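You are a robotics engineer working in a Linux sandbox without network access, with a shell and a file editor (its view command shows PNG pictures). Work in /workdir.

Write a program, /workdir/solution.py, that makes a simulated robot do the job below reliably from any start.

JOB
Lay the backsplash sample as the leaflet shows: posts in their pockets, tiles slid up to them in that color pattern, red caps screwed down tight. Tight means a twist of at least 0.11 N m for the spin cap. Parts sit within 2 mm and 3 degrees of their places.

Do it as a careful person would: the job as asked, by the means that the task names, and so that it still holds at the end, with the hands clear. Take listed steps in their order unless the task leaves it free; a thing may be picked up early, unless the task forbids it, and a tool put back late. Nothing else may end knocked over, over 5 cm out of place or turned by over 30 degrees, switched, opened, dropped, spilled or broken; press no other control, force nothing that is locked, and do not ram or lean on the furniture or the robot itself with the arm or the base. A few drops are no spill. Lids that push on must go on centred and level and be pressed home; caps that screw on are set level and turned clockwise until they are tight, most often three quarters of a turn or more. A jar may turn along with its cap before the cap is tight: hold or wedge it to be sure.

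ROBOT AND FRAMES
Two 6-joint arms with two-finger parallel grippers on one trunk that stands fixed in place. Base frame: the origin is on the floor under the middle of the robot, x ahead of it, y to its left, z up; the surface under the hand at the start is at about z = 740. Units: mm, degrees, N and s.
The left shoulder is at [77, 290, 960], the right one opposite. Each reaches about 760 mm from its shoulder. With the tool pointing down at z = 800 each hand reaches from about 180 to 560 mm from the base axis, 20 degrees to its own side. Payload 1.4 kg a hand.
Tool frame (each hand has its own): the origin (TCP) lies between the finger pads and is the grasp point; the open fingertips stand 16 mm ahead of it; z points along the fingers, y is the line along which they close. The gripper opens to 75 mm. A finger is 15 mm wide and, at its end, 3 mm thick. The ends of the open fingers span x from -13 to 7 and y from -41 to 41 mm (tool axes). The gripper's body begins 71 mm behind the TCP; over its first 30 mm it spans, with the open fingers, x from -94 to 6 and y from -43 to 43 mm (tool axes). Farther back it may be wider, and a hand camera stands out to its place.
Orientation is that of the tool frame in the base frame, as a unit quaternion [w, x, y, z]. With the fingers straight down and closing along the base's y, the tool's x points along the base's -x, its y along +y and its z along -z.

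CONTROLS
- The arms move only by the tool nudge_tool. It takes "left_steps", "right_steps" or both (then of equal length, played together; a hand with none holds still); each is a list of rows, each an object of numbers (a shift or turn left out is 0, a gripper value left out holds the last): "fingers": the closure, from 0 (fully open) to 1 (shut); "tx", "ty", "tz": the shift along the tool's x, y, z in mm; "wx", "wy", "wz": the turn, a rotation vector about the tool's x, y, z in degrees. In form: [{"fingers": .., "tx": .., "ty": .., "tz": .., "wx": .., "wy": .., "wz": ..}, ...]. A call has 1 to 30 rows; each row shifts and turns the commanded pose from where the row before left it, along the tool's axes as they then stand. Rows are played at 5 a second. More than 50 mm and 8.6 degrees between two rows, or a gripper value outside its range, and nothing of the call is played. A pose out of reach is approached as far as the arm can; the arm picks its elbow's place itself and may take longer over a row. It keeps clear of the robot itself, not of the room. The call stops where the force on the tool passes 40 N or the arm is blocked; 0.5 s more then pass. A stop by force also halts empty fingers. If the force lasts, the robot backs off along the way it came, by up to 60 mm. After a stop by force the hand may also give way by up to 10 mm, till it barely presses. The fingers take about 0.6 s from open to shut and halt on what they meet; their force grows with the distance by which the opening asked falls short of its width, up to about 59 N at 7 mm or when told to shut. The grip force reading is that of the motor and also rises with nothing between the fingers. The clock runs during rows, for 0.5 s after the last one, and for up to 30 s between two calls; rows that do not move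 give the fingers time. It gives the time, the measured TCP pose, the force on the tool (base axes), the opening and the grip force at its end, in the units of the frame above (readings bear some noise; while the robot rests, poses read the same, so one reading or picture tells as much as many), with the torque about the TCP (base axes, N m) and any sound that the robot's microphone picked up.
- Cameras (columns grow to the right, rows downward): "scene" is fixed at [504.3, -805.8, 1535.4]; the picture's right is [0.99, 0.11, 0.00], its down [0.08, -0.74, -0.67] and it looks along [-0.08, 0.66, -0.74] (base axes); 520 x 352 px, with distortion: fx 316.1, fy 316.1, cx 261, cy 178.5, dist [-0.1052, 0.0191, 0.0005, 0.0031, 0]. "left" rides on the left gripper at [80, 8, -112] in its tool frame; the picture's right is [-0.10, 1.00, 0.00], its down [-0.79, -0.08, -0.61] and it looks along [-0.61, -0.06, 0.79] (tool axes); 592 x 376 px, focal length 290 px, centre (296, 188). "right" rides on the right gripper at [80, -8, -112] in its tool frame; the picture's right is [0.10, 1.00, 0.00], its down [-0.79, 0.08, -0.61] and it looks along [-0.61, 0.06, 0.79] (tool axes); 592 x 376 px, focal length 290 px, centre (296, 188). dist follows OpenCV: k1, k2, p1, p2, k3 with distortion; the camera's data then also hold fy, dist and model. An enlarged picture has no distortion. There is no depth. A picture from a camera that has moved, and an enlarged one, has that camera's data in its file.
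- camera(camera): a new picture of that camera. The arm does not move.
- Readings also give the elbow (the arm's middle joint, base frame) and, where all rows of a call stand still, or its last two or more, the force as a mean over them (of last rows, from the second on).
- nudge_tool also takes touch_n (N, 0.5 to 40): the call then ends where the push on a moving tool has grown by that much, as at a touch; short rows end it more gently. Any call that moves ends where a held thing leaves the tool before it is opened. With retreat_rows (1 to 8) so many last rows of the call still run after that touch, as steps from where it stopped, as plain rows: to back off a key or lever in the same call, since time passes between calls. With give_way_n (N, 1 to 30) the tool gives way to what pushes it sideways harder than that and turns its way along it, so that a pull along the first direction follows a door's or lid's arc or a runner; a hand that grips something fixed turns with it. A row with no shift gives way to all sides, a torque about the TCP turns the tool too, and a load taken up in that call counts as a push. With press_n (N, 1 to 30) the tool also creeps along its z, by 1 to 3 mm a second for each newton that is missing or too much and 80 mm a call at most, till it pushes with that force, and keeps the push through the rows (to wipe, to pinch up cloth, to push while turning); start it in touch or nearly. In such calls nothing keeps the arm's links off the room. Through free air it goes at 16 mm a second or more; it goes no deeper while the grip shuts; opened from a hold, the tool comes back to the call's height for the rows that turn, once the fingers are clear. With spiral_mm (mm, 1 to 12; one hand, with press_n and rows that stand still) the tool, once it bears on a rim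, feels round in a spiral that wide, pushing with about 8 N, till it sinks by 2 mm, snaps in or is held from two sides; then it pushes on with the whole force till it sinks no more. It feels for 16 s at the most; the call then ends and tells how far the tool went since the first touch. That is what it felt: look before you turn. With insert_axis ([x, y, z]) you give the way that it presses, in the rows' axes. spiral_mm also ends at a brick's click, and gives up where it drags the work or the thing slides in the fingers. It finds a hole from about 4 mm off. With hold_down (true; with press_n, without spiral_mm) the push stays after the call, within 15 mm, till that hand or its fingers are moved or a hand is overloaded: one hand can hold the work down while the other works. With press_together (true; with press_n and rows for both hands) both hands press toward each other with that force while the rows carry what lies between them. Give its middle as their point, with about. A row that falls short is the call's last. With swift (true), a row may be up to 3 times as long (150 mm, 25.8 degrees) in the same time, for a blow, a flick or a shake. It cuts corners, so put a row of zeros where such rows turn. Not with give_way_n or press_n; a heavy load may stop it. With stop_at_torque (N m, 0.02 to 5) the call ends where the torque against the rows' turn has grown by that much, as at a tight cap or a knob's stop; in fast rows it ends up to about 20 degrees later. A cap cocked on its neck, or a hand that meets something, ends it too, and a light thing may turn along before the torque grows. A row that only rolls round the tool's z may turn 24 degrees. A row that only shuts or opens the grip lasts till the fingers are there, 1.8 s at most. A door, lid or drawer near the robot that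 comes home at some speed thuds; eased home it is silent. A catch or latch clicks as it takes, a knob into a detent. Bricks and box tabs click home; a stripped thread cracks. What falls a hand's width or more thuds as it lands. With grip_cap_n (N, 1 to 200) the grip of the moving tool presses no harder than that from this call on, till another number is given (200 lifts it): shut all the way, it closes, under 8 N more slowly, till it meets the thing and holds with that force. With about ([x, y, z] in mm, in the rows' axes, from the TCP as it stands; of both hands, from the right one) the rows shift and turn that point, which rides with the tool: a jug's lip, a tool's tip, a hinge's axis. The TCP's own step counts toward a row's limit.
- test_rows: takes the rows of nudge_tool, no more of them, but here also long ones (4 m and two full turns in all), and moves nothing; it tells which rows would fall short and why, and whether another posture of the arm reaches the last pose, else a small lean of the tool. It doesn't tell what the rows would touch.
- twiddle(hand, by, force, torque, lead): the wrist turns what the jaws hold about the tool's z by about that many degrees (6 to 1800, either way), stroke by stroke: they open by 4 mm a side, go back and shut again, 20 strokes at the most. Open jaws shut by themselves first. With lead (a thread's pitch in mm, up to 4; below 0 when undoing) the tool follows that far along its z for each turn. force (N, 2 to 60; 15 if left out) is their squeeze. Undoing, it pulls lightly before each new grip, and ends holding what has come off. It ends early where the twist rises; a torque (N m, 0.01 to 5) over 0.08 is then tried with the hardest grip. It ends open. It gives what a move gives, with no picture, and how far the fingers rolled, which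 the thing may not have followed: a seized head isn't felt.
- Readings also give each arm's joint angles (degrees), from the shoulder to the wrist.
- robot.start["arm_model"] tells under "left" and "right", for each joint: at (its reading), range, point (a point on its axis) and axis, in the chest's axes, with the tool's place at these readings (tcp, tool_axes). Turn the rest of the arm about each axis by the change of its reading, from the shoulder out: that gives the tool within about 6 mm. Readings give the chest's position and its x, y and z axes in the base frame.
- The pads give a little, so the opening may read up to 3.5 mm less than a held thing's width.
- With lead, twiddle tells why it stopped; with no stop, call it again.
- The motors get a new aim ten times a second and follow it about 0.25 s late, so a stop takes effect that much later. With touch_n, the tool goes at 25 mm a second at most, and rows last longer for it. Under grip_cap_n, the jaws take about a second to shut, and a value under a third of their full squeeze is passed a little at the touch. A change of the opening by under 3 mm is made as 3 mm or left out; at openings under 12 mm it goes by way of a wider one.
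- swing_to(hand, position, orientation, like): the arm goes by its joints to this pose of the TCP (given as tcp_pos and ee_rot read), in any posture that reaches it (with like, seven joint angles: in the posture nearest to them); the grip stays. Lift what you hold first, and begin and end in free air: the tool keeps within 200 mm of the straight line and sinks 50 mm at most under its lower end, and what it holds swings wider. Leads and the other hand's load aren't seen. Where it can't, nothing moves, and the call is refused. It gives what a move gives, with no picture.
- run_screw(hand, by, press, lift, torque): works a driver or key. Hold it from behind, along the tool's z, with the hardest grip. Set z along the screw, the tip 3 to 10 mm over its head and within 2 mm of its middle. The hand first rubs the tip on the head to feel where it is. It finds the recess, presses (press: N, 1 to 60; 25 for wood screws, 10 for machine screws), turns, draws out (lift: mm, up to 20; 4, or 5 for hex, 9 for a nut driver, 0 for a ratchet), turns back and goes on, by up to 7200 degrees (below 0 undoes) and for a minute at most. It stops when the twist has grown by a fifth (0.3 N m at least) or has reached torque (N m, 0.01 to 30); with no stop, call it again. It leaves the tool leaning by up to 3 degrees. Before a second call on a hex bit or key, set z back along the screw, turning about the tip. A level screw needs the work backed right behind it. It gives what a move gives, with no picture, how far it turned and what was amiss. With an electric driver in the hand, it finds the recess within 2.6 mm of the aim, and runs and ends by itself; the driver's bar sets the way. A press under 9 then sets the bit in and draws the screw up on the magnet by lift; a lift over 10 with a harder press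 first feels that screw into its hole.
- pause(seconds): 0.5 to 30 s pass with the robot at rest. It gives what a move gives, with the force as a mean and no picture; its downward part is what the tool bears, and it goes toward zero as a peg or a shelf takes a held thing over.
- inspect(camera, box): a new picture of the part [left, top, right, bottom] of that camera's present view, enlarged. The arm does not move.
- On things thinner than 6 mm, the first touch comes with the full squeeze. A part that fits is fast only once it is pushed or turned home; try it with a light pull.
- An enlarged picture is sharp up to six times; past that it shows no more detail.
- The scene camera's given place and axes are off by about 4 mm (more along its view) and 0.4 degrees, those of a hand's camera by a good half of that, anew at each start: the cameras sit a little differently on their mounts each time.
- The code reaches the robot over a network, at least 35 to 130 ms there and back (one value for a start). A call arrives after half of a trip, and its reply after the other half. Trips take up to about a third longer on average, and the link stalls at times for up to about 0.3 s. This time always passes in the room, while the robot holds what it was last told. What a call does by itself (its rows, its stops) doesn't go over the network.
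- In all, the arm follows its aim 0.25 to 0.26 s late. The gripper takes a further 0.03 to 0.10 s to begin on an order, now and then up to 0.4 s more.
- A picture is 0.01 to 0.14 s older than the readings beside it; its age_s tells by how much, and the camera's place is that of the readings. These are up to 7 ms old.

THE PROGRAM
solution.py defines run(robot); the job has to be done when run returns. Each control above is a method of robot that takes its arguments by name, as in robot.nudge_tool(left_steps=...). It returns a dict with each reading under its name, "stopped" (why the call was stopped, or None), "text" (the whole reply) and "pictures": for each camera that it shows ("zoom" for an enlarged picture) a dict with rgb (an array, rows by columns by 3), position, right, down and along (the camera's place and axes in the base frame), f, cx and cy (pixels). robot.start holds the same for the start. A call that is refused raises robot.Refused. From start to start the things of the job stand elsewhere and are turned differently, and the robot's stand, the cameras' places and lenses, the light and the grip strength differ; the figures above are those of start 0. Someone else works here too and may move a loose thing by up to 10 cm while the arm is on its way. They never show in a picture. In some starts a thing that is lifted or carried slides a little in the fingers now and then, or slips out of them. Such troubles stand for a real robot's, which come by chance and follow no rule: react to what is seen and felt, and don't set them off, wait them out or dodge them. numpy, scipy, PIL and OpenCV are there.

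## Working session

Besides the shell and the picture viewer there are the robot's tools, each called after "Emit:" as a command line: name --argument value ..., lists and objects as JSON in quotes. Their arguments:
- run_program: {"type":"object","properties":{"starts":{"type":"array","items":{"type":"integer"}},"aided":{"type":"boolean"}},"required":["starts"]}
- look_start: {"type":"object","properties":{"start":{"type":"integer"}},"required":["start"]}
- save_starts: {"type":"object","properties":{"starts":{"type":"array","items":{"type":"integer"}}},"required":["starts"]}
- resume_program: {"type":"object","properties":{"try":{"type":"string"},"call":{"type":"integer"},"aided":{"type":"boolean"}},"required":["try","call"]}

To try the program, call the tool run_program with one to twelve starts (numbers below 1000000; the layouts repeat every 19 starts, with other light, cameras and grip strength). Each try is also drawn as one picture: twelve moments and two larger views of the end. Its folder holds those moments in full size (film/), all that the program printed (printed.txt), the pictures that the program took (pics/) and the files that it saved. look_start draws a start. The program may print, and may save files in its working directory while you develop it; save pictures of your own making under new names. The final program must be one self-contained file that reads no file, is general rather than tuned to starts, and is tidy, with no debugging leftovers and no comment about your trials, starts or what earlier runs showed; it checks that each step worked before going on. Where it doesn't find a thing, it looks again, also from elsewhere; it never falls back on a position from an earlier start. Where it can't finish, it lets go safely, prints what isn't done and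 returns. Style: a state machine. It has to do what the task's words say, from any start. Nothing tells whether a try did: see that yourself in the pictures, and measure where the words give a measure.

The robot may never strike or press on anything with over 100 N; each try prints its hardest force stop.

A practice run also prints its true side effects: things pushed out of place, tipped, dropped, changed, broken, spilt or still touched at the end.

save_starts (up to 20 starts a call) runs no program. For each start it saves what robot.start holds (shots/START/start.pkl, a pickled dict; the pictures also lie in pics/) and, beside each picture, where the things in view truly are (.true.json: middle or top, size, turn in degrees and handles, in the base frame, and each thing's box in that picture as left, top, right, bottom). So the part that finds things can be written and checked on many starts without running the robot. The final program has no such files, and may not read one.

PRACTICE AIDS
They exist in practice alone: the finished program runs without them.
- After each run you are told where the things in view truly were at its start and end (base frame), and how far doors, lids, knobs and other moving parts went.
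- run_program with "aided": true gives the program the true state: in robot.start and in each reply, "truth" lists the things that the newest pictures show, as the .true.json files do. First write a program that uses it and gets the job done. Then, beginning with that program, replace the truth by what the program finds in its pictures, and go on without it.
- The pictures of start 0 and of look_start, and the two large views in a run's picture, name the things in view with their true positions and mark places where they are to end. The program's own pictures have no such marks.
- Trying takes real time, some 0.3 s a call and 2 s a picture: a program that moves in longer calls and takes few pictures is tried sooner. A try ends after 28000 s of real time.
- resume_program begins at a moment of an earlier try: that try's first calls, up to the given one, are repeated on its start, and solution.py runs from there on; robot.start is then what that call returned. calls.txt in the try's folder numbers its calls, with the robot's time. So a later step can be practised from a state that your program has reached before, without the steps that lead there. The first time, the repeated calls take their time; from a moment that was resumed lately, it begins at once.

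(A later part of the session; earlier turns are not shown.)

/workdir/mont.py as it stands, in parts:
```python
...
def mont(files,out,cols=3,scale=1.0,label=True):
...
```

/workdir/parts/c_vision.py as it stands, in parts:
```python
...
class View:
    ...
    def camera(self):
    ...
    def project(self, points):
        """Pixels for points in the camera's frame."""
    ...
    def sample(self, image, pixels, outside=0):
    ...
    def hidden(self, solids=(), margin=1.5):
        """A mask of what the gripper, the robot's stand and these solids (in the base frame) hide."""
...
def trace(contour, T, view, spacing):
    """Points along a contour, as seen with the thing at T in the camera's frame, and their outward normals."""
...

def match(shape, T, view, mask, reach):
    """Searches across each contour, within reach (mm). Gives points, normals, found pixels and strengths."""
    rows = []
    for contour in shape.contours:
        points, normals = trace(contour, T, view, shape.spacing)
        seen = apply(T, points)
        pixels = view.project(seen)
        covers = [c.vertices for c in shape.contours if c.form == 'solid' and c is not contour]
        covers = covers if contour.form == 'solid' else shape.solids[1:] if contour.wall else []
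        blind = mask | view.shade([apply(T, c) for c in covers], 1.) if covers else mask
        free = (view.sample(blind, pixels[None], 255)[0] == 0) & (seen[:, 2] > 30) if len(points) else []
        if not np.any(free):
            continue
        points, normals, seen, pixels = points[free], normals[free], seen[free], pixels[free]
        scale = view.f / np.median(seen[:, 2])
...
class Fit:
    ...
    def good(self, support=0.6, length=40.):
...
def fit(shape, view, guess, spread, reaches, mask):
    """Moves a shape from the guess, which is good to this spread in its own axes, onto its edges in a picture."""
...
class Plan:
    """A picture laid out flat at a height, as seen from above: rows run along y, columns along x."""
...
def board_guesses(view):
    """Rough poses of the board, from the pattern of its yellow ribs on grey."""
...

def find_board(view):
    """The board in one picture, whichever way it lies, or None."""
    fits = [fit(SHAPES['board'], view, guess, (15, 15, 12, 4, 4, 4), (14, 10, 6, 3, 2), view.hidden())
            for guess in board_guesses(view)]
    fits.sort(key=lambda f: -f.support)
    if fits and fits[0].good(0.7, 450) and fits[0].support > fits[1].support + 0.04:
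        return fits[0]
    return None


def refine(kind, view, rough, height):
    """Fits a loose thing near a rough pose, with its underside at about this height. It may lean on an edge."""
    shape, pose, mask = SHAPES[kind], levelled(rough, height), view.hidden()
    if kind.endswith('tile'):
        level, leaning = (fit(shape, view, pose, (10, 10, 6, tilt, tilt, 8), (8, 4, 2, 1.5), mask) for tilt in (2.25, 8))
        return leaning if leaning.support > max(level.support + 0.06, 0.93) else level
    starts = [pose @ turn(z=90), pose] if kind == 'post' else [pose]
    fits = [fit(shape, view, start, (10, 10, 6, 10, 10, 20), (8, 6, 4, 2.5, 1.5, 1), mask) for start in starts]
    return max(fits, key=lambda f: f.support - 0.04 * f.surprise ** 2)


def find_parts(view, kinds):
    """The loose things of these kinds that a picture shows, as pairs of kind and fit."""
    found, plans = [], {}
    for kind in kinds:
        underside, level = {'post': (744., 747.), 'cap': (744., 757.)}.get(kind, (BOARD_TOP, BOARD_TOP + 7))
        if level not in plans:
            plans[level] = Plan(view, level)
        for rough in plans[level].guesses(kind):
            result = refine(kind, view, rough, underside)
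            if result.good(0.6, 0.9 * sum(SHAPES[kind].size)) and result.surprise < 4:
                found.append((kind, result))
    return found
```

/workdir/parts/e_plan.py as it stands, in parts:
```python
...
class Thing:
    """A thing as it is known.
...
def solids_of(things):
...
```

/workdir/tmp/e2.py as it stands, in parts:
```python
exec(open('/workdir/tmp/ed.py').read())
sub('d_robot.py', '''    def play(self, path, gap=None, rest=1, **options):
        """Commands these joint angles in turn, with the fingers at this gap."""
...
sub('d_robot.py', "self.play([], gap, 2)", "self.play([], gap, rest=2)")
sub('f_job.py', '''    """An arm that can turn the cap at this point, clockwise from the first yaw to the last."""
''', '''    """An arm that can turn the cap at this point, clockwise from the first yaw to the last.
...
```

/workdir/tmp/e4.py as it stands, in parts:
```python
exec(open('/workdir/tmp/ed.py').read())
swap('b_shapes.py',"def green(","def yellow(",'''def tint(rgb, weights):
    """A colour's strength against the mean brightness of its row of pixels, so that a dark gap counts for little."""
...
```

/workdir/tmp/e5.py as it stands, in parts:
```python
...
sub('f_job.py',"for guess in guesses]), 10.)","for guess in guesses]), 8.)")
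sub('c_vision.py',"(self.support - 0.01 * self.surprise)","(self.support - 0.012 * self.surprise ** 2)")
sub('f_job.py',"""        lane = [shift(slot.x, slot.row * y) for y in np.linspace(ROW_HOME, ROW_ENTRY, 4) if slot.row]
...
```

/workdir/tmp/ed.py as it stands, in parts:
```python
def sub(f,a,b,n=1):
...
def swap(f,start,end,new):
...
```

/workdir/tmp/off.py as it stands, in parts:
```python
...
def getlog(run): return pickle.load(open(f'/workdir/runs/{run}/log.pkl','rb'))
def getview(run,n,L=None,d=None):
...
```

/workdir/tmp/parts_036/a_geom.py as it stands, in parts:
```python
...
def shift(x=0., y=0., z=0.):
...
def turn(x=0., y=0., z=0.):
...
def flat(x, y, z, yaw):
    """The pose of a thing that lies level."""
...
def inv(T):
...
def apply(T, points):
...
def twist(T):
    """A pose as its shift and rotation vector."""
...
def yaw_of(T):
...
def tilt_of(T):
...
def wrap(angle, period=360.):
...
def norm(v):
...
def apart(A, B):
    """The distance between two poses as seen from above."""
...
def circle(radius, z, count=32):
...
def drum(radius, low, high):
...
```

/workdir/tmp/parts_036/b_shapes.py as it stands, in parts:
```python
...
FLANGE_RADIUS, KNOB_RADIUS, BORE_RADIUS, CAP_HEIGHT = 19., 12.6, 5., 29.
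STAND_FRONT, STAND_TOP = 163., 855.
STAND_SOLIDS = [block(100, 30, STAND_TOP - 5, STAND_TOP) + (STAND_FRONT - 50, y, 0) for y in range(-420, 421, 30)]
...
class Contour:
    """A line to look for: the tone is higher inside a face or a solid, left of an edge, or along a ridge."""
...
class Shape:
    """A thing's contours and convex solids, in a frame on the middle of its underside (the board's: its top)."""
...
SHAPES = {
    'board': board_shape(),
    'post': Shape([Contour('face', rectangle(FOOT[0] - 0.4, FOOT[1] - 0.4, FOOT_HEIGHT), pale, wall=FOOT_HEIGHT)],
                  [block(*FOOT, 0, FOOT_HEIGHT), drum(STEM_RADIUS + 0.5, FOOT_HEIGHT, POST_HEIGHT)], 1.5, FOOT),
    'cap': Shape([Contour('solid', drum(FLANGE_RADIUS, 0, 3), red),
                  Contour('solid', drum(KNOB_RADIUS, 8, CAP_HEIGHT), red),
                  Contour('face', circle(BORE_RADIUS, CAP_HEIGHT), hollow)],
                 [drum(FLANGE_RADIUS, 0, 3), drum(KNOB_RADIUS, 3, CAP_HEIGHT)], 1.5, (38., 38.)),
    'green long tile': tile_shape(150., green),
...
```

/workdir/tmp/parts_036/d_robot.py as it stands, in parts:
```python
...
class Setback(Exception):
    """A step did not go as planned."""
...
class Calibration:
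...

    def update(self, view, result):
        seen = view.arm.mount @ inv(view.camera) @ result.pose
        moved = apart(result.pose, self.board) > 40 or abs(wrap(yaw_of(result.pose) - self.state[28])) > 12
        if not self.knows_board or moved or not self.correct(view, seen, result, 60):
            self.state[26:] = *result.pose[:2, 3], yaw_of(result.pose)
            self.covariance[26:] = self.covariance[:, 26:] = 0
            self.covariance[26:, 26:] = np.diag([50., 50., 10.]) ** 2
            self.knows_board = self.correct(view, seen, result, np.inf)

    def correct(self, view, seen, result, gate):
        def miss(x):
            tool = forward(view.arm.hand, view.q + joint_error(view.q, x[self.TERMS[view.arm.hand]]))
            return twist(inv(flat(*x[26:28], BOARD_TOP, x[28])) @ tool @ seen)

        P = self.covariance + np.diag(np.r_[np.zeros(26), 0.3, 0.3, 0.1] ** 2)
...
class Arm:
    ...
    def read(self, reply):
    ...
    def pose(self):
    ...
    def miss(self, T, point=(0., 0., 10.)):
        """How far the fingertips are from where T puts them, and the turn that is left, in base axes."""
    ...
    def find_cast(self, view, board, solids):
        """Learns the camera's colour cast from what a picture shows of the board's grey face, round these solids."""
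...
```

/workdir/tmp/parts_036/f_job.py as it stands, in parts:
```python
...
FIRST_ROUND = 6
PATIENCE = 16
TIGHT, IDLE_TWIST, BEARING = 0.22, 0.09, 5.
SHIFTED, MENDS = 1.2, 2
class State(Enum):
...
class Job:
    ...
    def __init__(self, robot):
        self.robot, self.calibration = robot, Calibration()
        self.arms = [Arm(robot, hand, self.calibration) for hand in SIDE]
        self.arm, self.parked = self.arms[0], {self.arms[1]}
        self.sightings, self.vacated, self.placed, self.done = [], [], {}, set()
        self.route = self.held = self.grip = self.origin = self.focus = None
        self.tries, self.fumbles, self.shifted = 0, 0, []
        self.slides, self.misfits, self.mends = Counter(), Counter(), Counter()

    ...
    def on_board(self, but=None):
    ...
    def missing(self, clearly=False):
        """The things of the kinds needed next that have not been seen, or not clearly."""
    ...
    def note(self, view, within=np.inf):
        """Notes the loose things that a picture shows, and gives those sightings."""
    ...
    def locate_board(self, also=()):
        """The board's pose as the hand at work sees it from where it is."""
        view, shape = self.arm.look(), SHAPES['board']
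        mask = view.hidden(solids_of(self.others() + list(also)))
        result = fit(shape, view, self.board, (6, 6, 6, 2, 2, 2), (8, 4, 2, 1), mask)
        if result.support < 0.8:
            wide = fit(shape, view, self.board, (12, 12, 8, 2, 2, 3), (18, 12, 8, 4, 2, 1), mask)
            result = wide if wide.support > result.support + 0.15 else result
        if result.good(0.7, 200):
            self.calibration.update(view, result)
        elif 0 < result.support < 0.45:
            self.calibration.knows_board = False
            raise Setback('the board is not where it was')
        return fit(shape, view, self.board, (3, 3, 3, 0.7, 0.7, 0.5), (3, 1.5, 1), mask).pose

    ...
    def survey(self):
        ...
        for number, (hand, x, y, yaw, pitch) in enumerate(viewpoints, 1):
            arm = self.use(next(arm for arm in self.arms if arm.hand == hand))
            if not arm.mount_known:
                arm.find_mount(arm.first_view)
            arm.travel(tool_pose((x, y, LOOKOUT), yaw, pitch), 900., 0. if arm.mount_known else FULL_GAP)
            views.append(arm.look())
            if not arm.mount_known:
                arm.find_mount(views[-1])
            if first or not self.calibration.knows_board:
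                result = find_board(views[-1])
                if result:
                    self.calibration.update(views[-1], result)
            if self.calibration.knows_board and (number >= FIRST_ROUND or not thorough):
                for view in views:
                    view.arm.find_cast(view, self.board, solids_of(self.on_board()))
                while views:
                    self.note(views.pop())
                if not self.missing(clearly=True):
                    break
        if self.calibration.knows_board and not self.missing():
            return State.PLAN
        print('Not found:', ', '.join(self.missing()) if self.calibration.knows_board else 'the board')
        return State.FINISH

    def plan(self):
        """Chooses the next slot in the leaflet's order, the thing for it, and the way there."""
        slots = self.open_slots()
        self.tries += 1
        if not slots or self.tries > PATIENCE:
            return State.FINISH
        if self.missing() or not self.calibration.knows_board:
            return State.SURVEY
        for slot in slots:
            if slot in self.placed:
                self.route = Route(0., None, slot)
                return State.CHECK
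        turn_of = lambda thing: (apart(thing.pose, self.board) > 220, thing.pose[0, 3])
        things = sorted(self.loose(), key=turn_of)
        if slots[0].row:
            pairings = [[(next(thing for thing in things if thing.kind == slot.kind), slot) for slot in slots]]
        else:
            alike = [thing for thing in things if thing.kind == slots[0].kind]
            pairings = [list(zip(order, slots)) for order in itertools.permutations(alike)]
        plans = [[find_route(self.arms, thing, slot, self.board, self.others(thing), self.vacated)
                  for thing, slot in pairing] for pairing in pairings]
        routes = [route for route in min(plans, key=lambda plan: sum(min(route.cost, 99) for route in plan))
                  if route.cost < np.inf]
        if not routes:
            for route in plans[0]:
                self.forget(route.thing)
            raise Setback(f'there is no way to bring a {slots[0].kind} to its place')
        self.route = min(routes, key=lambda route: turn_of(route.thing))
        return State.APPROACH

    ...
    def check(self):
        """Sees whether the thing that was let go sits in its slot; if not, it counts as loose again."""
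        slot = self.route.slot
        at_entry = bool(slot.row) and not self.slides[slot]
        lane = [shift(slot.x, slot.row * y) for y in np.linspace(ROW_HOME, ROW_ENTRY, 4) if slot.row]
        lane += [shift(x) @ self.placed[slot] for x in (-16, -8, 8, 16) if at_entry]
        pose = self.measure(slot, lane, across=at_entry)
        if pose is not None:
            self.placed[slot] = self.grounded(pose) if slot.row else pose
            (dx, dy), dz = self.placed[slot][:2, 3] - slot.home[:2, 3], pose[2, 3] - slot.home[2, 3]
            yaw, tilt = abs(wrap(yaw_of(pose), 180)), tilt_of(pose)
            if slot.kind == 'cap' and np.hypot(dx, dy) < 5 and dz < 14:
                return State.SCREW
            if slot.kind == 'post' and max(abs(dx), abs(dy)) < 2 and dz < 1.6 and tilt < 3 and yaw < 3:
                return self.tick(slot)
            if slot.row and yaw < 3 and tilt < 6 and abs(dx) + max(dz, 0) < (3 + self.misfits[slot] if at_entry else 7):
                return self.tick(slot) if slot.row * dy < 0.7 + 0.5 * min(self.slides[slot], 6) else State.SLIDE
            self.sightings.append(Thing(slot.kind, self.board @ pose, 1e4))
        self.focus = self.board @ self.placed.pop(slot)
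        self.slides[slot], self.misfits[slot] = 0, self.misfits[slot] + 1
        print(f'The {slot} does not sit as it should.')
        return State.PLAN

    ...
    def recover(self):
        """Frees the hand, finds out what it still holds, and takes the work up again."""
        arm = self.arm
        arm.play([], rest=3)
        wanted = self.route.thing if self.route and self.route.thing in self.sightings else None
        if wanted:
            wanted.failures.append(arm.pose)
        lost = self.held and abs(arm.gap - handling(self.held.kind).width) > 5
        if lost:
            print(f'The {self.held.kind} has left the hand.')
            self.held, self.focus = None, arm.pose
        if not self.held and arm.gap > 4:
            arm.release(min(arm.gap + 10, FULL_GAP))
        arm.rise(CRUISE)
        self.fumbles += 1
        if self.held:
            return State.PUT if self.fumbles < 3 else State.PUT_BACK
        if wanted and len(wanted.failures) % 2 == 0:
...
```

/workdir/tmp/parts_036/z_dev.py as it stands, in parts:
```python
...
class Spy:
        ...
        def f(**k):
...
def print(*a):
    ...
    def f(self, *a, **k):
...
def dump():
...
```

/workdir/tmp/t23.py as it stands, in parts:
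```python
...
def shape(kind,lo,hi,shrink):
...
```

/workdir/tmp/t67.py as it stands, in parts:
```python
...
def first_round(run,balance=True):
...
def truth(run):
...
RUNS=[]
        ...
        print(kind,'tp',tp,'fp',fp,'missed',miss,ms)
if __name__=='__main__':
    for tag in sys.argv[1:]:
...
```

```bash
cd /workdir; python3 - <<'E'
exec(open('/workdir/tmp/ed.py').read())
# ---- board
swap('c_vision.py','def find_board(view):','def refine(','''def find_board(view, laid, before):
    """The board in one picture, or None. Once things are laid on it, it is taken to face the way it did before."""
    guesses = [guess for guess in board_guesses(view) if not laid or abs(wrap(yaw_of(guess) - yaw_of(before))) < 90]
    fits = [fit(SHAPES['board'], view, guess, (15, 15, 12, 4, 4, 4), (14, 10, 6, 3, 2),
                view.hidden([apply(guess, solid) for solid in laid])) for guess in guesses]
    fits.sort(key=lambda f: -f.support)
    if fits and (fits[0].good(0.9, 340) if laid else fits[0].good(0.7, 450) and fits[0].support > fits[1].support + 0.04):
        return fits[0]
    return None


''')
swap('d_robot.py','    def update(self, view, result):','        def miss(x):','''    def update(self, view, result):
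        """Takes in a picture of the whole board, and takes the board's place from it alone if it has moved."""
        moved = apart(result.pose, self.board) > 40 or abs(wrap(yaw_of(result.pose) - self.state[28])) > 12
        if not self.knows_board or moved or not self.correct(view, result, 60):
            self.state[26:] = *result.pose[:2, 3], yaw_of(result.pose)
            self.covariance[26:] = self.covariance[:, 26:] = 0
            self.covariance[26:, 26:] = np.diag([50., 50., 10.]) ** 2
            self.knows_board = self.correct(view, result, np.inf)

    def correct(self, view, result, gate):
        """Takes in a picture of some of the board, unless it is too far from what is known. Tells whether it did."""
        seen = inv(view.tool) @ result.pose

''')
sub('f_job.py','''            result = wide if wide.support > result.support + 0.15 else result
        if result.good(0.7, 200):
            self.calibration.update(view, result)
        elif 0 < result.support < 0.45:
            self.calibration.knows_board = False
            raise Setback('the board is not where it was')
''','''            result = wide if wide.support > max(result.support + 0.15, 0.88) else result
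        if result.good(0.7, 200):
            self.doubts = 0 if self.calibration.correct(view, result, 45) else self.doubts + 1
        if self.doubts >= DOUBTFUL or 0 < result.support < 0.45:
            self.doubts = DOUBTFUL
            raise Setback('the board is not where it was')
''')
sub('f_job.py','PATIENCE = 16\n','PATIENCE, DOUBTFUL = 16, 3\n')
sub('f_job.py','''        self.tries, self.fumbles, self.shifted = 0, 0, []''','''        self.tries, self.fumbles, self.doubts, self.shifted = 0, 0, DOUBTFUL, []''')
sub('f_job.py','''            if first or not self.calibration.knows_board:
                result = find_board(views[-1])
                if result:
                    self.calibration.update(views[-1], result)
            if self.calibration.knows_board and (number >= FIRST_ROUND or not thorough):
                for view in views:
                    view.arm.find_cast(view, self.board, solids_of(self.on_board()))
                while views:
                    self.note(views.pop())
                if not self.missing(clearly=True):
                    break
''','''            if first or self.doubts >= DOUBTFUL:
                laid = solids_of(Thing(slot.kind, pose) for slot, pose in self.placed.items())
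                result = find_board(views[-1], laid, self.board)
                if result:
                    self.calibration.update(views[-1], result)
                    self.doubts = 0
            if self.calibration.knows_board and (number >= FIRST_ROUND or not thorough):
                for view in views:
                    view.arm.find_cast(view, self.board, solids_of(self.on_board()))
                while views:
                    self.note(views.pop())
                if self.doubts < DOUBTFUL and not self.missing(clearly=True):
                    break
        self.doubts = 0
''')
sub('f_job.py','''        if self.missing() or not self.calibration.knows_board:
            return State.SURVEY''','''        if self.missing() or self.doubts >= DOUBTFUL:
            return State.SURVEY''')
sub('f_job.py','''< (3 + self.misfits[slot] if at_entry else 7):''','''< (min(3 + self.misfits[slot], 6) if at_entry else 7):''')
sub('f_job.py','''        print(f'The {slot} does not sit as it should.')
''','''        if self.misfits[slot] % 2 == 0:
            self.doubts = DOUBTFUL
        print(f'The {slot} does not sit as it should.')
''')
sub('f_job.py','''            return State.PUT if self.fumbles < 3 else State.PUT_BACK''','''            return State.PUT if self.fumbles < 3 and self.doubts < DOUBTFUL else State.PUT_BACK''')
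# ---- toppled caps: vision
sub('b_shapes.py','''                  Contour('face', circle(BORE_RADIUS, CAP_HEIGHT), hollow)],''','''                  Contour('face', circle(BORE_RADIUS, CAP_HEIGHT), hollow),
                  Contour('face', circle(BORE_RADIUS, 0)[::-1], hollow)],''')
sub('c_vision.py','''        points, normals = trace(contour, T, view, shape.spacing)
        seen = apply(T, points)
''','''        if contour.form == 'face' and not in_view(apply(T, contour.vertices)):
            continue
        points, normals = trace(contour, T, view, shape.spacing)
        seen = apply(T, points)
''')
sub('c_vision.py','''def match(shape,''','''def in_view(face):
    """Whether a face, given in the camera's frame, is turned toward the camera."""
    normal, middle = np.cross(face[1] - face[0], face[2] - face[1]), face.mean(0)
    return normal @ middle < -0.12 * norm(normal) * norm(middle)


def match(shape,''')
sub('c_vision.py','''def find_parts(''','''def toppled_fits(view, rough, height):
    """Fits of a cap that lies on its side or stands on its head near a rough pose, on a ground of about this height."""
    middle, eye = rough[:3, 3], view.camera[:3, 3]
    middle = eye + (middle - eye) * (height + CAP_HEIGHT / 2 - eye[2]) / (middle[2] - eye[2])
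    stances = [(yaw, ON_SIDE, (8, 10, 10, 20, 12, 5)) for yaw in range(0, 360, 40)] + [(0, 180, (10, 10, 8, 8, 8, 5))]
    mask = view.hidden()
    return [fit(SHAPES['cap'], view, flat(*middle, yaw) @ turn(y=tilt) @ shift(z=-CAP_HEIGHT / 2), spread,
                (8, 6, 4, 2.5, 1.5, 1), mask) for yaw, tilt, spread in stances]


def find_parts(''')
sub('b_shapes.py','''STAND_FRONT, STAND_TOP''','''ON_SIDE = 104.
STAND_FRONT, STAND_TOP''')
E
cd tmp; cat > t89.py <<'E'
from rp import *
def show(tag,v,c):
    P=Plan(v,757.);res=[]
    for rough in P.guesses('cap'):
        u=refine('cap',v,rough,744.);F=sorted(toppled_fits(v,rough,746.),key=lambda f:-(f.support-0.02*f.surprise**2))
        print(tag,'d %3.0f'%norm(rough[:2,3]-c[:2]),'up s%.2f l%3d sur%.1f'%(u.support,u.length,u.surprise),'|',' | '.join('s%.2f l%3d sur%.1f tilt %3.0f az %4.0f z%.0f'%(f.support,f.length,f.surprise,tilt_of(f.pose),np.degrees(np.arctan2(f.pose[1,2],f.pose[0,2])),apply(f.pose,(0,0,14.5))[2]) for f in F[:3]))
for run,n0,n1,c in (('032_start155',476,520,(337,58,757)),('032_start157',416,474,(357,28,754)),('032_start162',519,570,(500,-345,760))):
    L=getlog(run)
    for n in sorted(L['views']):
        if n0<n<=n1: show(f'{run[-3:]} {n}',getview(run,n,L),np.array(c))
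E
time python3 t89.py
```

```text
155 479 d   2 up s0.54 l 94 sur0.8 | s0.71 l138 sur1.0 tilt  97 az  110 z757 | s0.73 l144 sur1.9 tilt  97 az  110 z757 | s0.54 l 90 sur1.8 tilt 123 az  -88 z755
155 482 d   3 up s0.58 l 72 sur0.8 | s0.59 l130 sur0.5 tilt 107 az  113 z761 | s0.57 l126 sur1.8 tilt 107 az  112 z761 | s0.42 l 82 sur1.4 tilt  98 az   32 z752
155 497 d  15 up s0.50 l 91 sur1.9 | s0.83 l151 sur1.3 tilt  96 az  110 z755 | s0.84 l153 sur2.0 tilt  95 az  110 z755 | s0.68 l124 sur0.5 tilt 178 az -173 z758
155 502 d   4 up s0.43 l 66 sur3.0 | s0.75 l141 sur0.8 tilt 103 az  109 z758 | s0.77 l142 sur1.5 tilt 103 az  108 z759 | s0.65 l120 sur1.4 tilt 118 az   11 z757
155 511 d 646 up s0.90 l168 sur1.9 | s0.70 l129 sur1.0 tilt  94 az  -49 z764 | s0.70 l127 sur1.4 tilt  95 az  -61 z762 | s0.52 l 96 sur1.7 tilt  91 az  146 z757
155 517 d 644 up s0.88 l115 sur2.4 | s0.69 l 88 sur2.2 tilt 114 az  -64 z772 | s0.68 l 87 sur2.4 tilt 116 az  -64 z773 | s0.58 l 85 sur2.5 tilt  76 az   88 z767
157 424 d  16 up s0.62 l 97 sur3.3 | s0.85 l142 sur0.5 tilt 180 az   21 z760 | s0.72 l126 sur2.6 tilt  77 az  131 z756 | s0.70 l124 sur3.0 tilt  78 az  131 z756
157 435 d  24 up s0.64 l100 sur3.7 | s0.95 l159 sur0.7 tilt 178 az   86 z757 | s0.67 l111 sur2.9 tilt  72 az -120 z759 | s0.66 l120 sur2.9 tilt  87 az -114 z752
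157 460 d  30 up s0.44 l 73 sur1.8 | s0.77 l144 sur0.8 tilt 179 az   98 z755 | s0.72 l139 sur0.6 tilt 108 az  114 z757 | s0.67 l117 sur2.3 tilt  93 az  108 z754
157 465 d 572 up s0.92 l163 sur0.6 | s0.70 l129 sur1.4 tilt  92 az  -35 z757 | s0.70 l127 sur2.1 tilt  93 az  -34 z757 | s0.69 l123 sur2.3 tilt  96 az  -41 z757
157 471 d 572 up s0.90 l138 sur1.2 | s0.68 l112 sur2.1 tilt 126 az  -42 z752 | s0.67 l108 sur2.9 tilt 127 az  -43 z753 | s0.44 l 64 sur1.1 tilt 178 az -104 z752
162 522 d  10 up s0.80 l138 sur1.2 | s1.00 l183 sur0.3 tilt 103 az   43 z761 | s1.00 l180 sur2.0 tilt 103 az   43 z761 | s1.00 l181 sur2.3 tilt 103 az   43 z761
162 525 d  10 up s0.41 l 63 sur2.4 | s0.83 l165 sur0.5 tilt 104 az   42 z757 | s0.83 l166 sur2.3 tilt 104 az   42 z757 | s0.50 l 78 sur1.3 tilt 176 az  148 z767
162 529 d  10 up s0.78 l141 sur2.8 | s0.86 l162 sur0.5 tilt 105 az   42 z757 | s0.85 l157 sur2.1 tilt 104 az   42 z757 | s0.86 l162 sur2.3 tilt 105 az   42 z758
162 535 d  13 up s0.41 l 64 sur1.9 | s0.56 l133 sur1.0 tilt 102 az   45 z756 | s0.62 l148 sur2.4 tilt 124 az  142 z749 | s0.53 l102 sur1.9 tilt 116 az   26 z763
162 538 d  13 up s0.53 l 84 sur2.4 | s0.84 l169 sur0.7 tilt 102 az   42 z757 | s0.86 l171 sur2.4 tilt 102 az   41 z758 | s0.62 l100 sur0.9 tilt 110 az  -48 z761
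162 541 d  14 up s0.74 l123 sur2.0 | s0.87 l142 sur0.6 tilt 100 az   50 z762 | s0.87 l145 sur1.8 tilt 100 az   50 z762 | s0.55 l109 sur0.9 tilt 106 az  171 z761
162 546 d   8 up s0.34 l 66 sur1.7 | s0.43 l 66 sur1.1 tilt 112 az  -31 z758 | s0.41 l 99 sur1.0 tilt 105 az   43 z757 | s0.43 l 85 sur1.7 tilt 122 az  136 z754
162 546 d 616 up s0.85 l157 sur1.6 | s0.81 l150 sur2.6 tilt  82 az   37 z752 | s0.74 l132 sur2.5 tilt  90 az   33 z753 | s0.75 l133 sur3.0 tilt  89 az   34 z754
162 549 d 617 up s0.85 l148 sur1.6 | s0.76 l139 sur1.9 tilt  96 az   42 z750 | s0.72 l132 sur2.6 tilt  96 az   43 z750 | s0.73 l130 sur2.8 tilt 100 az   40 z748
162 552 d 616 up s0.81 l132 sur0.9 | s0.77 l132 sur2.3 tilt 118 az    5 z744 | s0.76 l129 sur2.9 tilt 117 az    5 z744 | s0.77 l132 sur3.2 tilt 117 az    5 z744
162 558 d 618 up s0.86 l135 sur0.8 | s0.81 l138 sur3.0 tilt 116 az  -13 z740 | s0.74 l126 sur2.8 tilt 116 az   -9 z739 | s0.39 l 81 sur0.8 tilt 109 az   85 z755
162 561 d 614 up s0.87 l145 sur1.3 | s0.77 l135 sur2.1 tilt 109 az    8 z745 | s0.78 l135 sur2.6 tilt 109 az    9 z745 | s0.70 l121 sur3.1 tilt 110 az    7 z746
162 569 d   7 up s0.47 l 76 sur2.0 | s0.86 l160 sur0.7 tilt 105 az   44 z765 | s0.90 l168 sur2.4 tilt 105 az   44 z765 | s0.87 l165 sur2.2 tilt 105 az   44 z765
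real	0m6.053s
user	0m6.162s
sys	0m0.257s
```

```bash
cd /workdir/tmp; cat > t90.py <<'E'
from rp import *
out=[]
def crop(v,f,tag,kind='cap'):
    T=inv(v.camera)@f.pose;u=v.project(apply(T,(0,0,14.5)));k=5;h=36
    im=cv2.getRectSubPix(np.uint8(v.rgb[:,:,::-1]),(2*h,2*h),(float(u[0]-.5),float(u[1]-.5)));im=cv2.resize(im,None,fx=k,fy=k,interpolation=cv2.INTER_CUBIC)
    m=match(SHAPES[kind],T,v,v.hidden(),1.)
    for row in m:
        p=v.project(apply(T,row[:3]));a=np.int32((p-u+h)*k);b=np.int32((row[5:7]-u+h)*k)
        cv2.circle(im,tuple(map(int,a)),1,(255,255,0) if row[7]>0 else (0,0,0),-1)
        if row[7]>0: cv2.line(im,tuple(map(int,a)),tuple(map(int,b)),(0,255,255),1)
    cv2.putText(im,tag+' %.2f'%f.support,(2,14),0,.5,(0,255,255));out.append(im)
if __name__=='__main__':
  for run,ns in (('032_start155',(479,482,497,502)),('032_start157',(424,460)),('032_start162',(525,535,538,546,569,541))):
    L=getlog(run)
    for n in ns:
        v=getview(run,n,L);rough=Plan(v,757.).guesses('cap');rough=min(rough,key=lambda r:abs(r[1,3]-(-345 if '162' in run else 40)))
        crop(v,max(toppled_fits(v,rough,746.),key=lambda f:f.merit),f'{run[-3:]} {n}')
  mont(out,'m.png',4,.92)
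E
python3 t90.py
```

```text
(no output)
```

View /workdir/tmp/m.png

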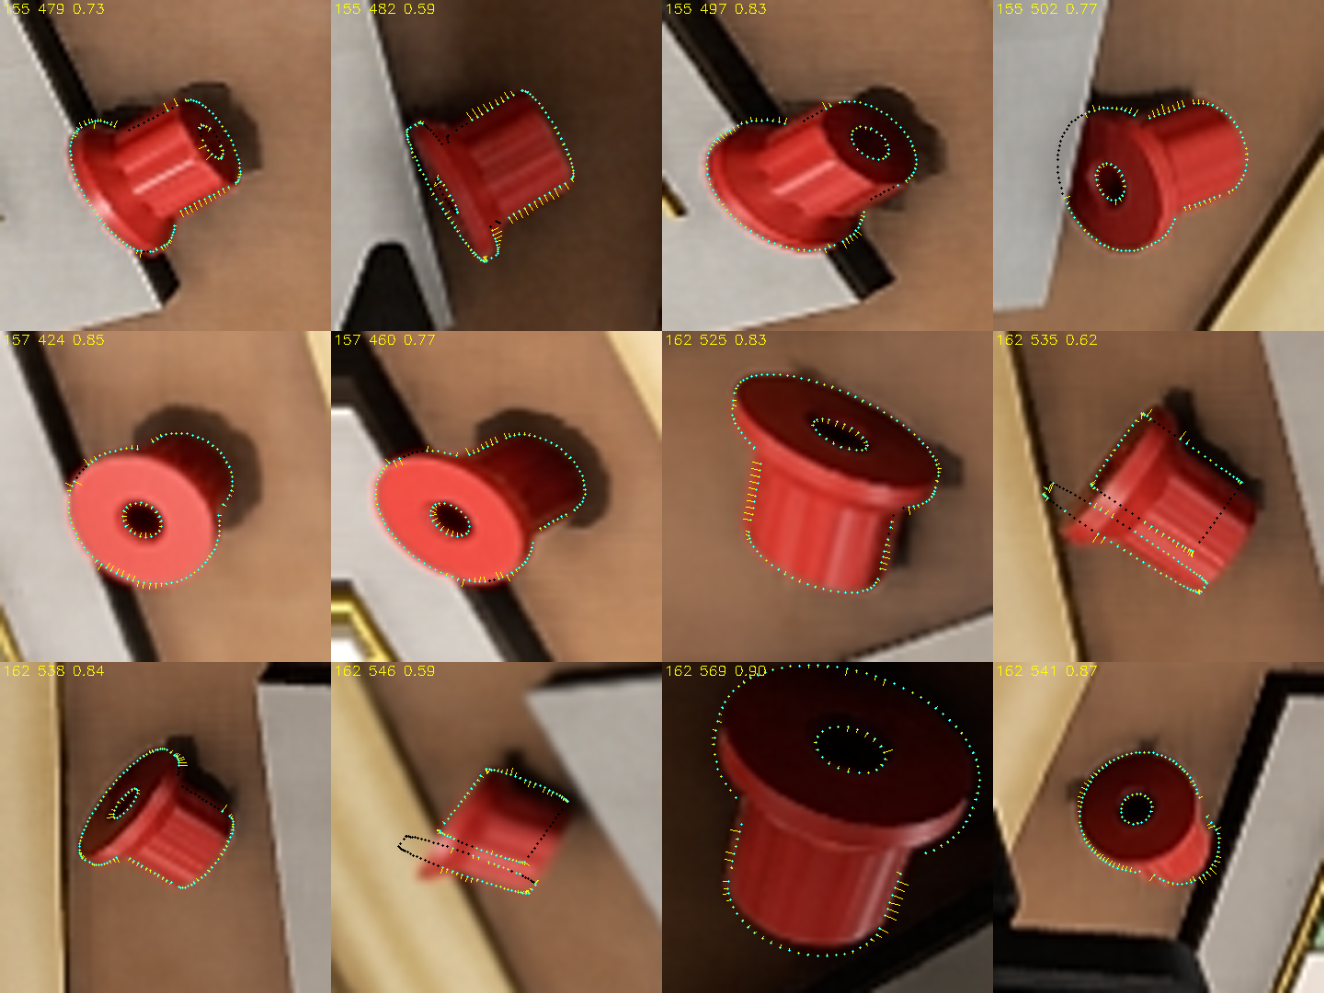

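```bash
cd /workdir/tmp; cat > t91.py <<'E'
from rp import *
import random
cv2.setNumThreads(1)
def capshape(fh,cr,ch,k0,k1,kt,zt,b0):
    return Shape([Contour('solid',np.r_[drum(19,0,fh),circle(cr,ch)],red),Contour('solid',np.r_[circle(k0,6),circle(k1,zt),circle(kt,29)],red),
                  Contour('face',circle(5,29),hollow),Contour('face',circle(b0,0)[::-1],hollow)],SHAPES['cap'].solids,1.5,(38.,38.))
D=[]
for run,ns in (('032_start155',(479,482,497,502)),('032_start157',(424,435,460)),('032_start162',(522,525,529,535,538,546,569,541))):
    L=getlog(run)
    for n in ns:
        v=getview(run,n,L);rough=Plan(v,757.).guesses('cap');rough=min(rough,key=lambda r:abs(r[1,3]-(-345 if '162' in run else 40)))
        az={'155':110,'162':42}.get(run[-3:]);F=toppled_fits(v,rough,746.)
        f=F[-1] if az is None else F[int(round(az/40))]
        D.append(('top',v,f.pose,(8,10,10,20,12,5),v.hidden()))
random.seed(1);U=[]
for d in sorted(glob.glob('../runs/034_*')):
    run=os.path.basename(d);L=getlog(run);by={}
    for f in L['fits']:
        if f['kind']=='cap' and f['res']['support']>0.72 and f['res']['length']>90: by[f['views'][0]['n']]=f
    for n in random.sample(sorted(by),6):
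        f=by[n];v=getview(run,n,L,f['views'][0]);D.append(('zoom' if v.f>400 else 'far',v,f['res']['pose'],f['spread'],v.hidden()))
def ev(sh):
    R=[fit(sh,v,p,sp,(2.5,1.5,1),m) for k,v,p,sp,m in D]
    return {k:np.mean([r.support for r,d in zip(R,D) if d[0]==k]) for k in('top','far','zoom')},R
s0,R0=ev(SHAPES['cap']);print('old',s0,Counter(d[0] for d in D))
x=np.array([3.,13.7,8.5,13.6,13.3,12.6,27,5]);st=[.5,.6,1,.3,.3,.3,1,.4];sc=lambda x:sum(ev(capshape(*x))[0].values());b=sc(x)
for it in range(3):
    for i in range(len(x)):
        for s in(1,-1):
            while True:
                y=x.copy();y[i]+=s*st[i]
                if y[6]>28.6: break
                c=sc(y)
                if c>b+1e-3: x,b=y,c
                else: break
    print(x,ev(capshape(*x))[0])
s1,R1=ev(capshape(*x))
for k in('far','zoom'):
    A=np.array([twist(inv(a.pose)@b.pose) for a,b,d in zip(R0,R1,D) if d[0]==k]);print(k,A.mean(0),A.std(0))
E
time python3 t91.py
```

```text
old {'top': np.float64(0.7838683643632168), 'far': np.float64(0.8946212329513631), 'zoom': np.float64(0.8929274092716504)} Counter({'zoom': 45, 'far': 27, 'top': 15})
[ 2.5 14.3  9.5 14.2 13.6 12.6 27.   4.2] {'top': np.float64(0.8873896546622244), 'far': np.float64(0.9298685008738132), 'zoom': np.float64(0.9274935025501525)}
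[ 2.5 14.3  9.5 14.2 13.6 12.6 27.   4.2] {'top': np.float64(0.8873896546622244), 'far': np.float64(0.9298685008738132), 'zoom': np.float64(0.9274935025501525)}
[ 2.5 14.3  9.5 14.2 13.6 12.6 27.   4.2] {'top': np.float64(0.8873896546622244), 'far': np.float64(0.9298685008738132), 'zoom': np.float64(0.9274935025501525)}
far [ 0.02  0.04 -0.09  0.24 -0.02 -0.37] [0.69 0.15 0.57 0.36 0.7  4.22]
zoom [ 0.    0.02 -0.04  0.01 -0.01  0.08] [0.08 0.07 0.26 0.2  0.3  0.64]
real	0m46.602s
user	0m46.294s
sys	0m0.202s
```

```bash
cd /workdir; python3 - <<'E'
exec(open('/workdir/tmp/ed.py').read())
swap('b_shapes.py',"    'cap': Shape(","                 [drum(FLANGE","""    'cap': Shape([Contour('solid', np.r_[drum(FLANGE_RADIUS, 0, 2.5), circle(KNOB_RADIUS + 1.7, 9.5)], red),
                  Contour('solid', np.r_[circle(KNOB_RADIUS + 1.6, 6), circle(KNOB_RADIUS + 1, CAP_HEIGHT - 2),
                                         circle(KNOB_RADIUS, CAP_HEIGHT)], red),
                  Contour('face', circle(BORE_RADIUS, CAP_HEIGHT), hollow),
                  Contour('face', circle(BORE_RADIUS - 0.8, 0)[::-1], hollow)],
""")
E
cd tmp; cat > t92.py <<'E'
from t67 import *
def rate(f): return f.support-0.01*f.surprise**2
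def one2(run):
    views,B,arms=first_round(run);T=[c for k,c in truth(run) if k=='cap'];out=[]
    for v in views:
        for rough in Plan(v,757.).guesses('cap'):
            u=refine('cap',v,rough,744.);t=max(toppled_fits(v,rough,746.),key=rate)
            out.append((run,v.n,min(norm(c[:2]-rough[:2,3]) for c in T),u.support,u.length,u.surprise,t.support,t.length,t.surprise,tilt_of(t.pose),*rough[:2,3]))
    return out
with Pool(2) as p: R=sum(p.map(one2,RUNS,1),[])
pickle.dump(R,open('t92.pkl','wb'))
print(len(R),sum(r[2]<35 for r in R))
for r in R:
    if r[6]-.01*r[8]**2>max(r[3]-.01*r[5]**2-0.02,0.72): print(r[0],r[1],'d%.0f up %.2f/%d/%.1f top %.2f/%d/%.1f tilt %.0f at %.0f %.0f'%r[2:])
E
time python3 t92.py; python3 t89.py | cut -c1-130
```

```text
243 243
026_start94 14 d3 up 0.90/154/1.7 top 0.92/141/0.9 tilt 94 at 439 -380
030_start137 20 d21 up 0.81/99/2.0 top 0.84/109/1.6 tilt 101 at 318 -465
155 479 d   2 up s0.54 l 93 sur0.9 | s0.83 l151 sur0.8 tilt  98 az  111 z758 | s0.85 l159 sur1.8 tilt  99 az  110 z759 | s0.53 l 8
155 482 d   3 up s0.59 l 75 sur0.9 | s0.93 l141 sur0.6 tilt 105 az  112 z763 | s0.90 l138 sur1.8 tilt 105 az  112 z765 | s0.59 l 9
155 497 d  15 up s0.49 l 90 sur0.6 | s0.87 l157 sur1.1 tilt  96 az  112 z756 | s0.84 l150 sur2.1 tilt  96 az  111 z755 | s0.75 l13
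155 502 d   4 up s0.57 l 97 sur3.4 | s0.78 l139 sur0.8 tilt 104 az  109 z759 | s0.78 l141 sur1.4 tilt 105 az  109 z760 | s0.69 l12
155 511 d 646 up s0.99 l181 sur1.8 | s0.82 l145 sur1.4 tilt  90 az  -54 z765 | s0.82 l147 sur1.8 tilt  91 az  -56 z765 | s0.56 l10
155 517 d 644 up s0.93 l126 sur2.3 | s0.74 l 97 sur2.1 tilt 113 az  -66 z771 | s0.74 l 97 sur2.3 tilt 114 az  -66 z771 | s0.62 l 8
157 424 d  16 up s0.60 l 91 sur3.4 | s0.86 l141 sur0.6 tilt 178 az  -39 z760 | s0.70 l129 sur2.3 tilt  84 az  130 z753 | s0.74 l13
157 435 d  24 up s0.58 l 82 sur3.6 | s0.98 l160 sur0.8 tilt 176 az   69 z757 | s0.66 l117 sur2.3 tilt  86 az -124 z752 | s0.54 l 9
157 460 d  30 up s0.44 l 73 sur1.8 | s0.87 l154 sur1.0 tilt 179 az -110 z753 | s0.73 l135 sur1.0 tilt 105 az  114 z753 | s0.67 l11
157 465 d 572 up s0.94 l166 sur0.8 | s0.81 l141 sur1.4 tilt  93 az  -39 z757 | s0.83 l142 sur2.3 tilt  94 az  -38 z756 | s0.79 l13
157 471 d 572 up s0.92 l142 sur1.2 | s0.73 l120 sur2.1 tilt 126 az  -41 z752 | s0.57 l 97 sur2.5 tilt 117 az  -48 z747 | s0.66 l 9
162 522 d  10 up s0.74 l127 sur1.1 | s0.97 l169 sur0.3 tilt 105 az   43 z760 | s0.99 l174 sur2.0 tilt 104 az   43 z760 | s0.83 l13
162 525 d  10 up s0.43 l 69 sur2.5 | s0.97 l181 sur0.5 tilt 104 az   42 z757 | s0.95 l178 sur2.1 tilt 104 az   42 z757 | s0.94 l17
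162 529 d  10 up s0.75 l133 sur2.7 | s0.99 l178 sur0.6 tilt 106 az   41 z757 | s0.99 l178 sur2.1 tilt 106 az   41 z757 | s0.99 l18
162 535 d  13 up s0.39 l 60 sur1.9 | s0.87 l135 sur0.9 tilt 102 az   45 z756 | s0.88 l133 sur1.8 tilt  92 az   52 z760 | s0.88 l13
162 538 d  13 up s0.47 l 81 sur1.5 | s0.89 l157 sur0.7 tilt 103 az   42 z757 | s0.80 l148 sur2.5 tilt  77 az   69 z761 | s0.71 l12
162 541 d  14 up s0.72 l121 sur2.0 | s0.86 l141 sur0.6 tilt 100 az   49 z761 | s0.85 l136 sur1.8 tilt 101 az   50 z763 | s0.69 l 9
162 546 d   8 up s0.35 l 66 sur1.3 | s0.68 l100 sur1.2 tilt 104 az   43 z755 | s0.67 l102 sur1.9 tilt 100 az   46 z754 | s0.53 l 7
162 546 d 616 up s0.90 l162 sur1.6 | s0.91 l165 sur2.4 tilt  85 az   37 z752 | s0.81 l136 sur2.1 tilt  96 az   34 z757 | s0.73 l11
162 549 d 617 up s0.88 l156 sur1.6 | s0.81 l142 sur1.9 tilt  97 az   43 z749 | s0.82 l145 sur2.9 tilt  97 az   43 z749 | s0.74 l12
162 552 d 616 up s0.81 l130 sur1.0 | s0.83 l141 sur2.3 tilt 117 az    5 z744 | s0.82 l138 sur2.9 tilt 117 az    5 z744 | s0.83 l13
162 558 d 618 up s0.88 l136 sur1.0 | s0.86 l144 sur2.7 tilt 117 az  -12 z740 | s0.86 l142 sur3.1 tilt 118 az  -13 z740 | s0.49 l 8
162 561 d 614 up s0.86 l142 sur1.4 | s0.81 l136 sur2.0 tilt 109 az    7 z746 | s0.78 l133 sur2.6 tilt 111 az    7 z747 | s0.77 l12
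162 569 d   7 up s0.50 l 81 sur1.7 | s0.94 l172 sur0.7 tilt 106 az   45 z766 | s0.97 l175 sur2.2 tilt 105 az   45 z766 | s0.97 l17
real	0m28.849s
user	0m54.831s
sys	0m1.871s
```

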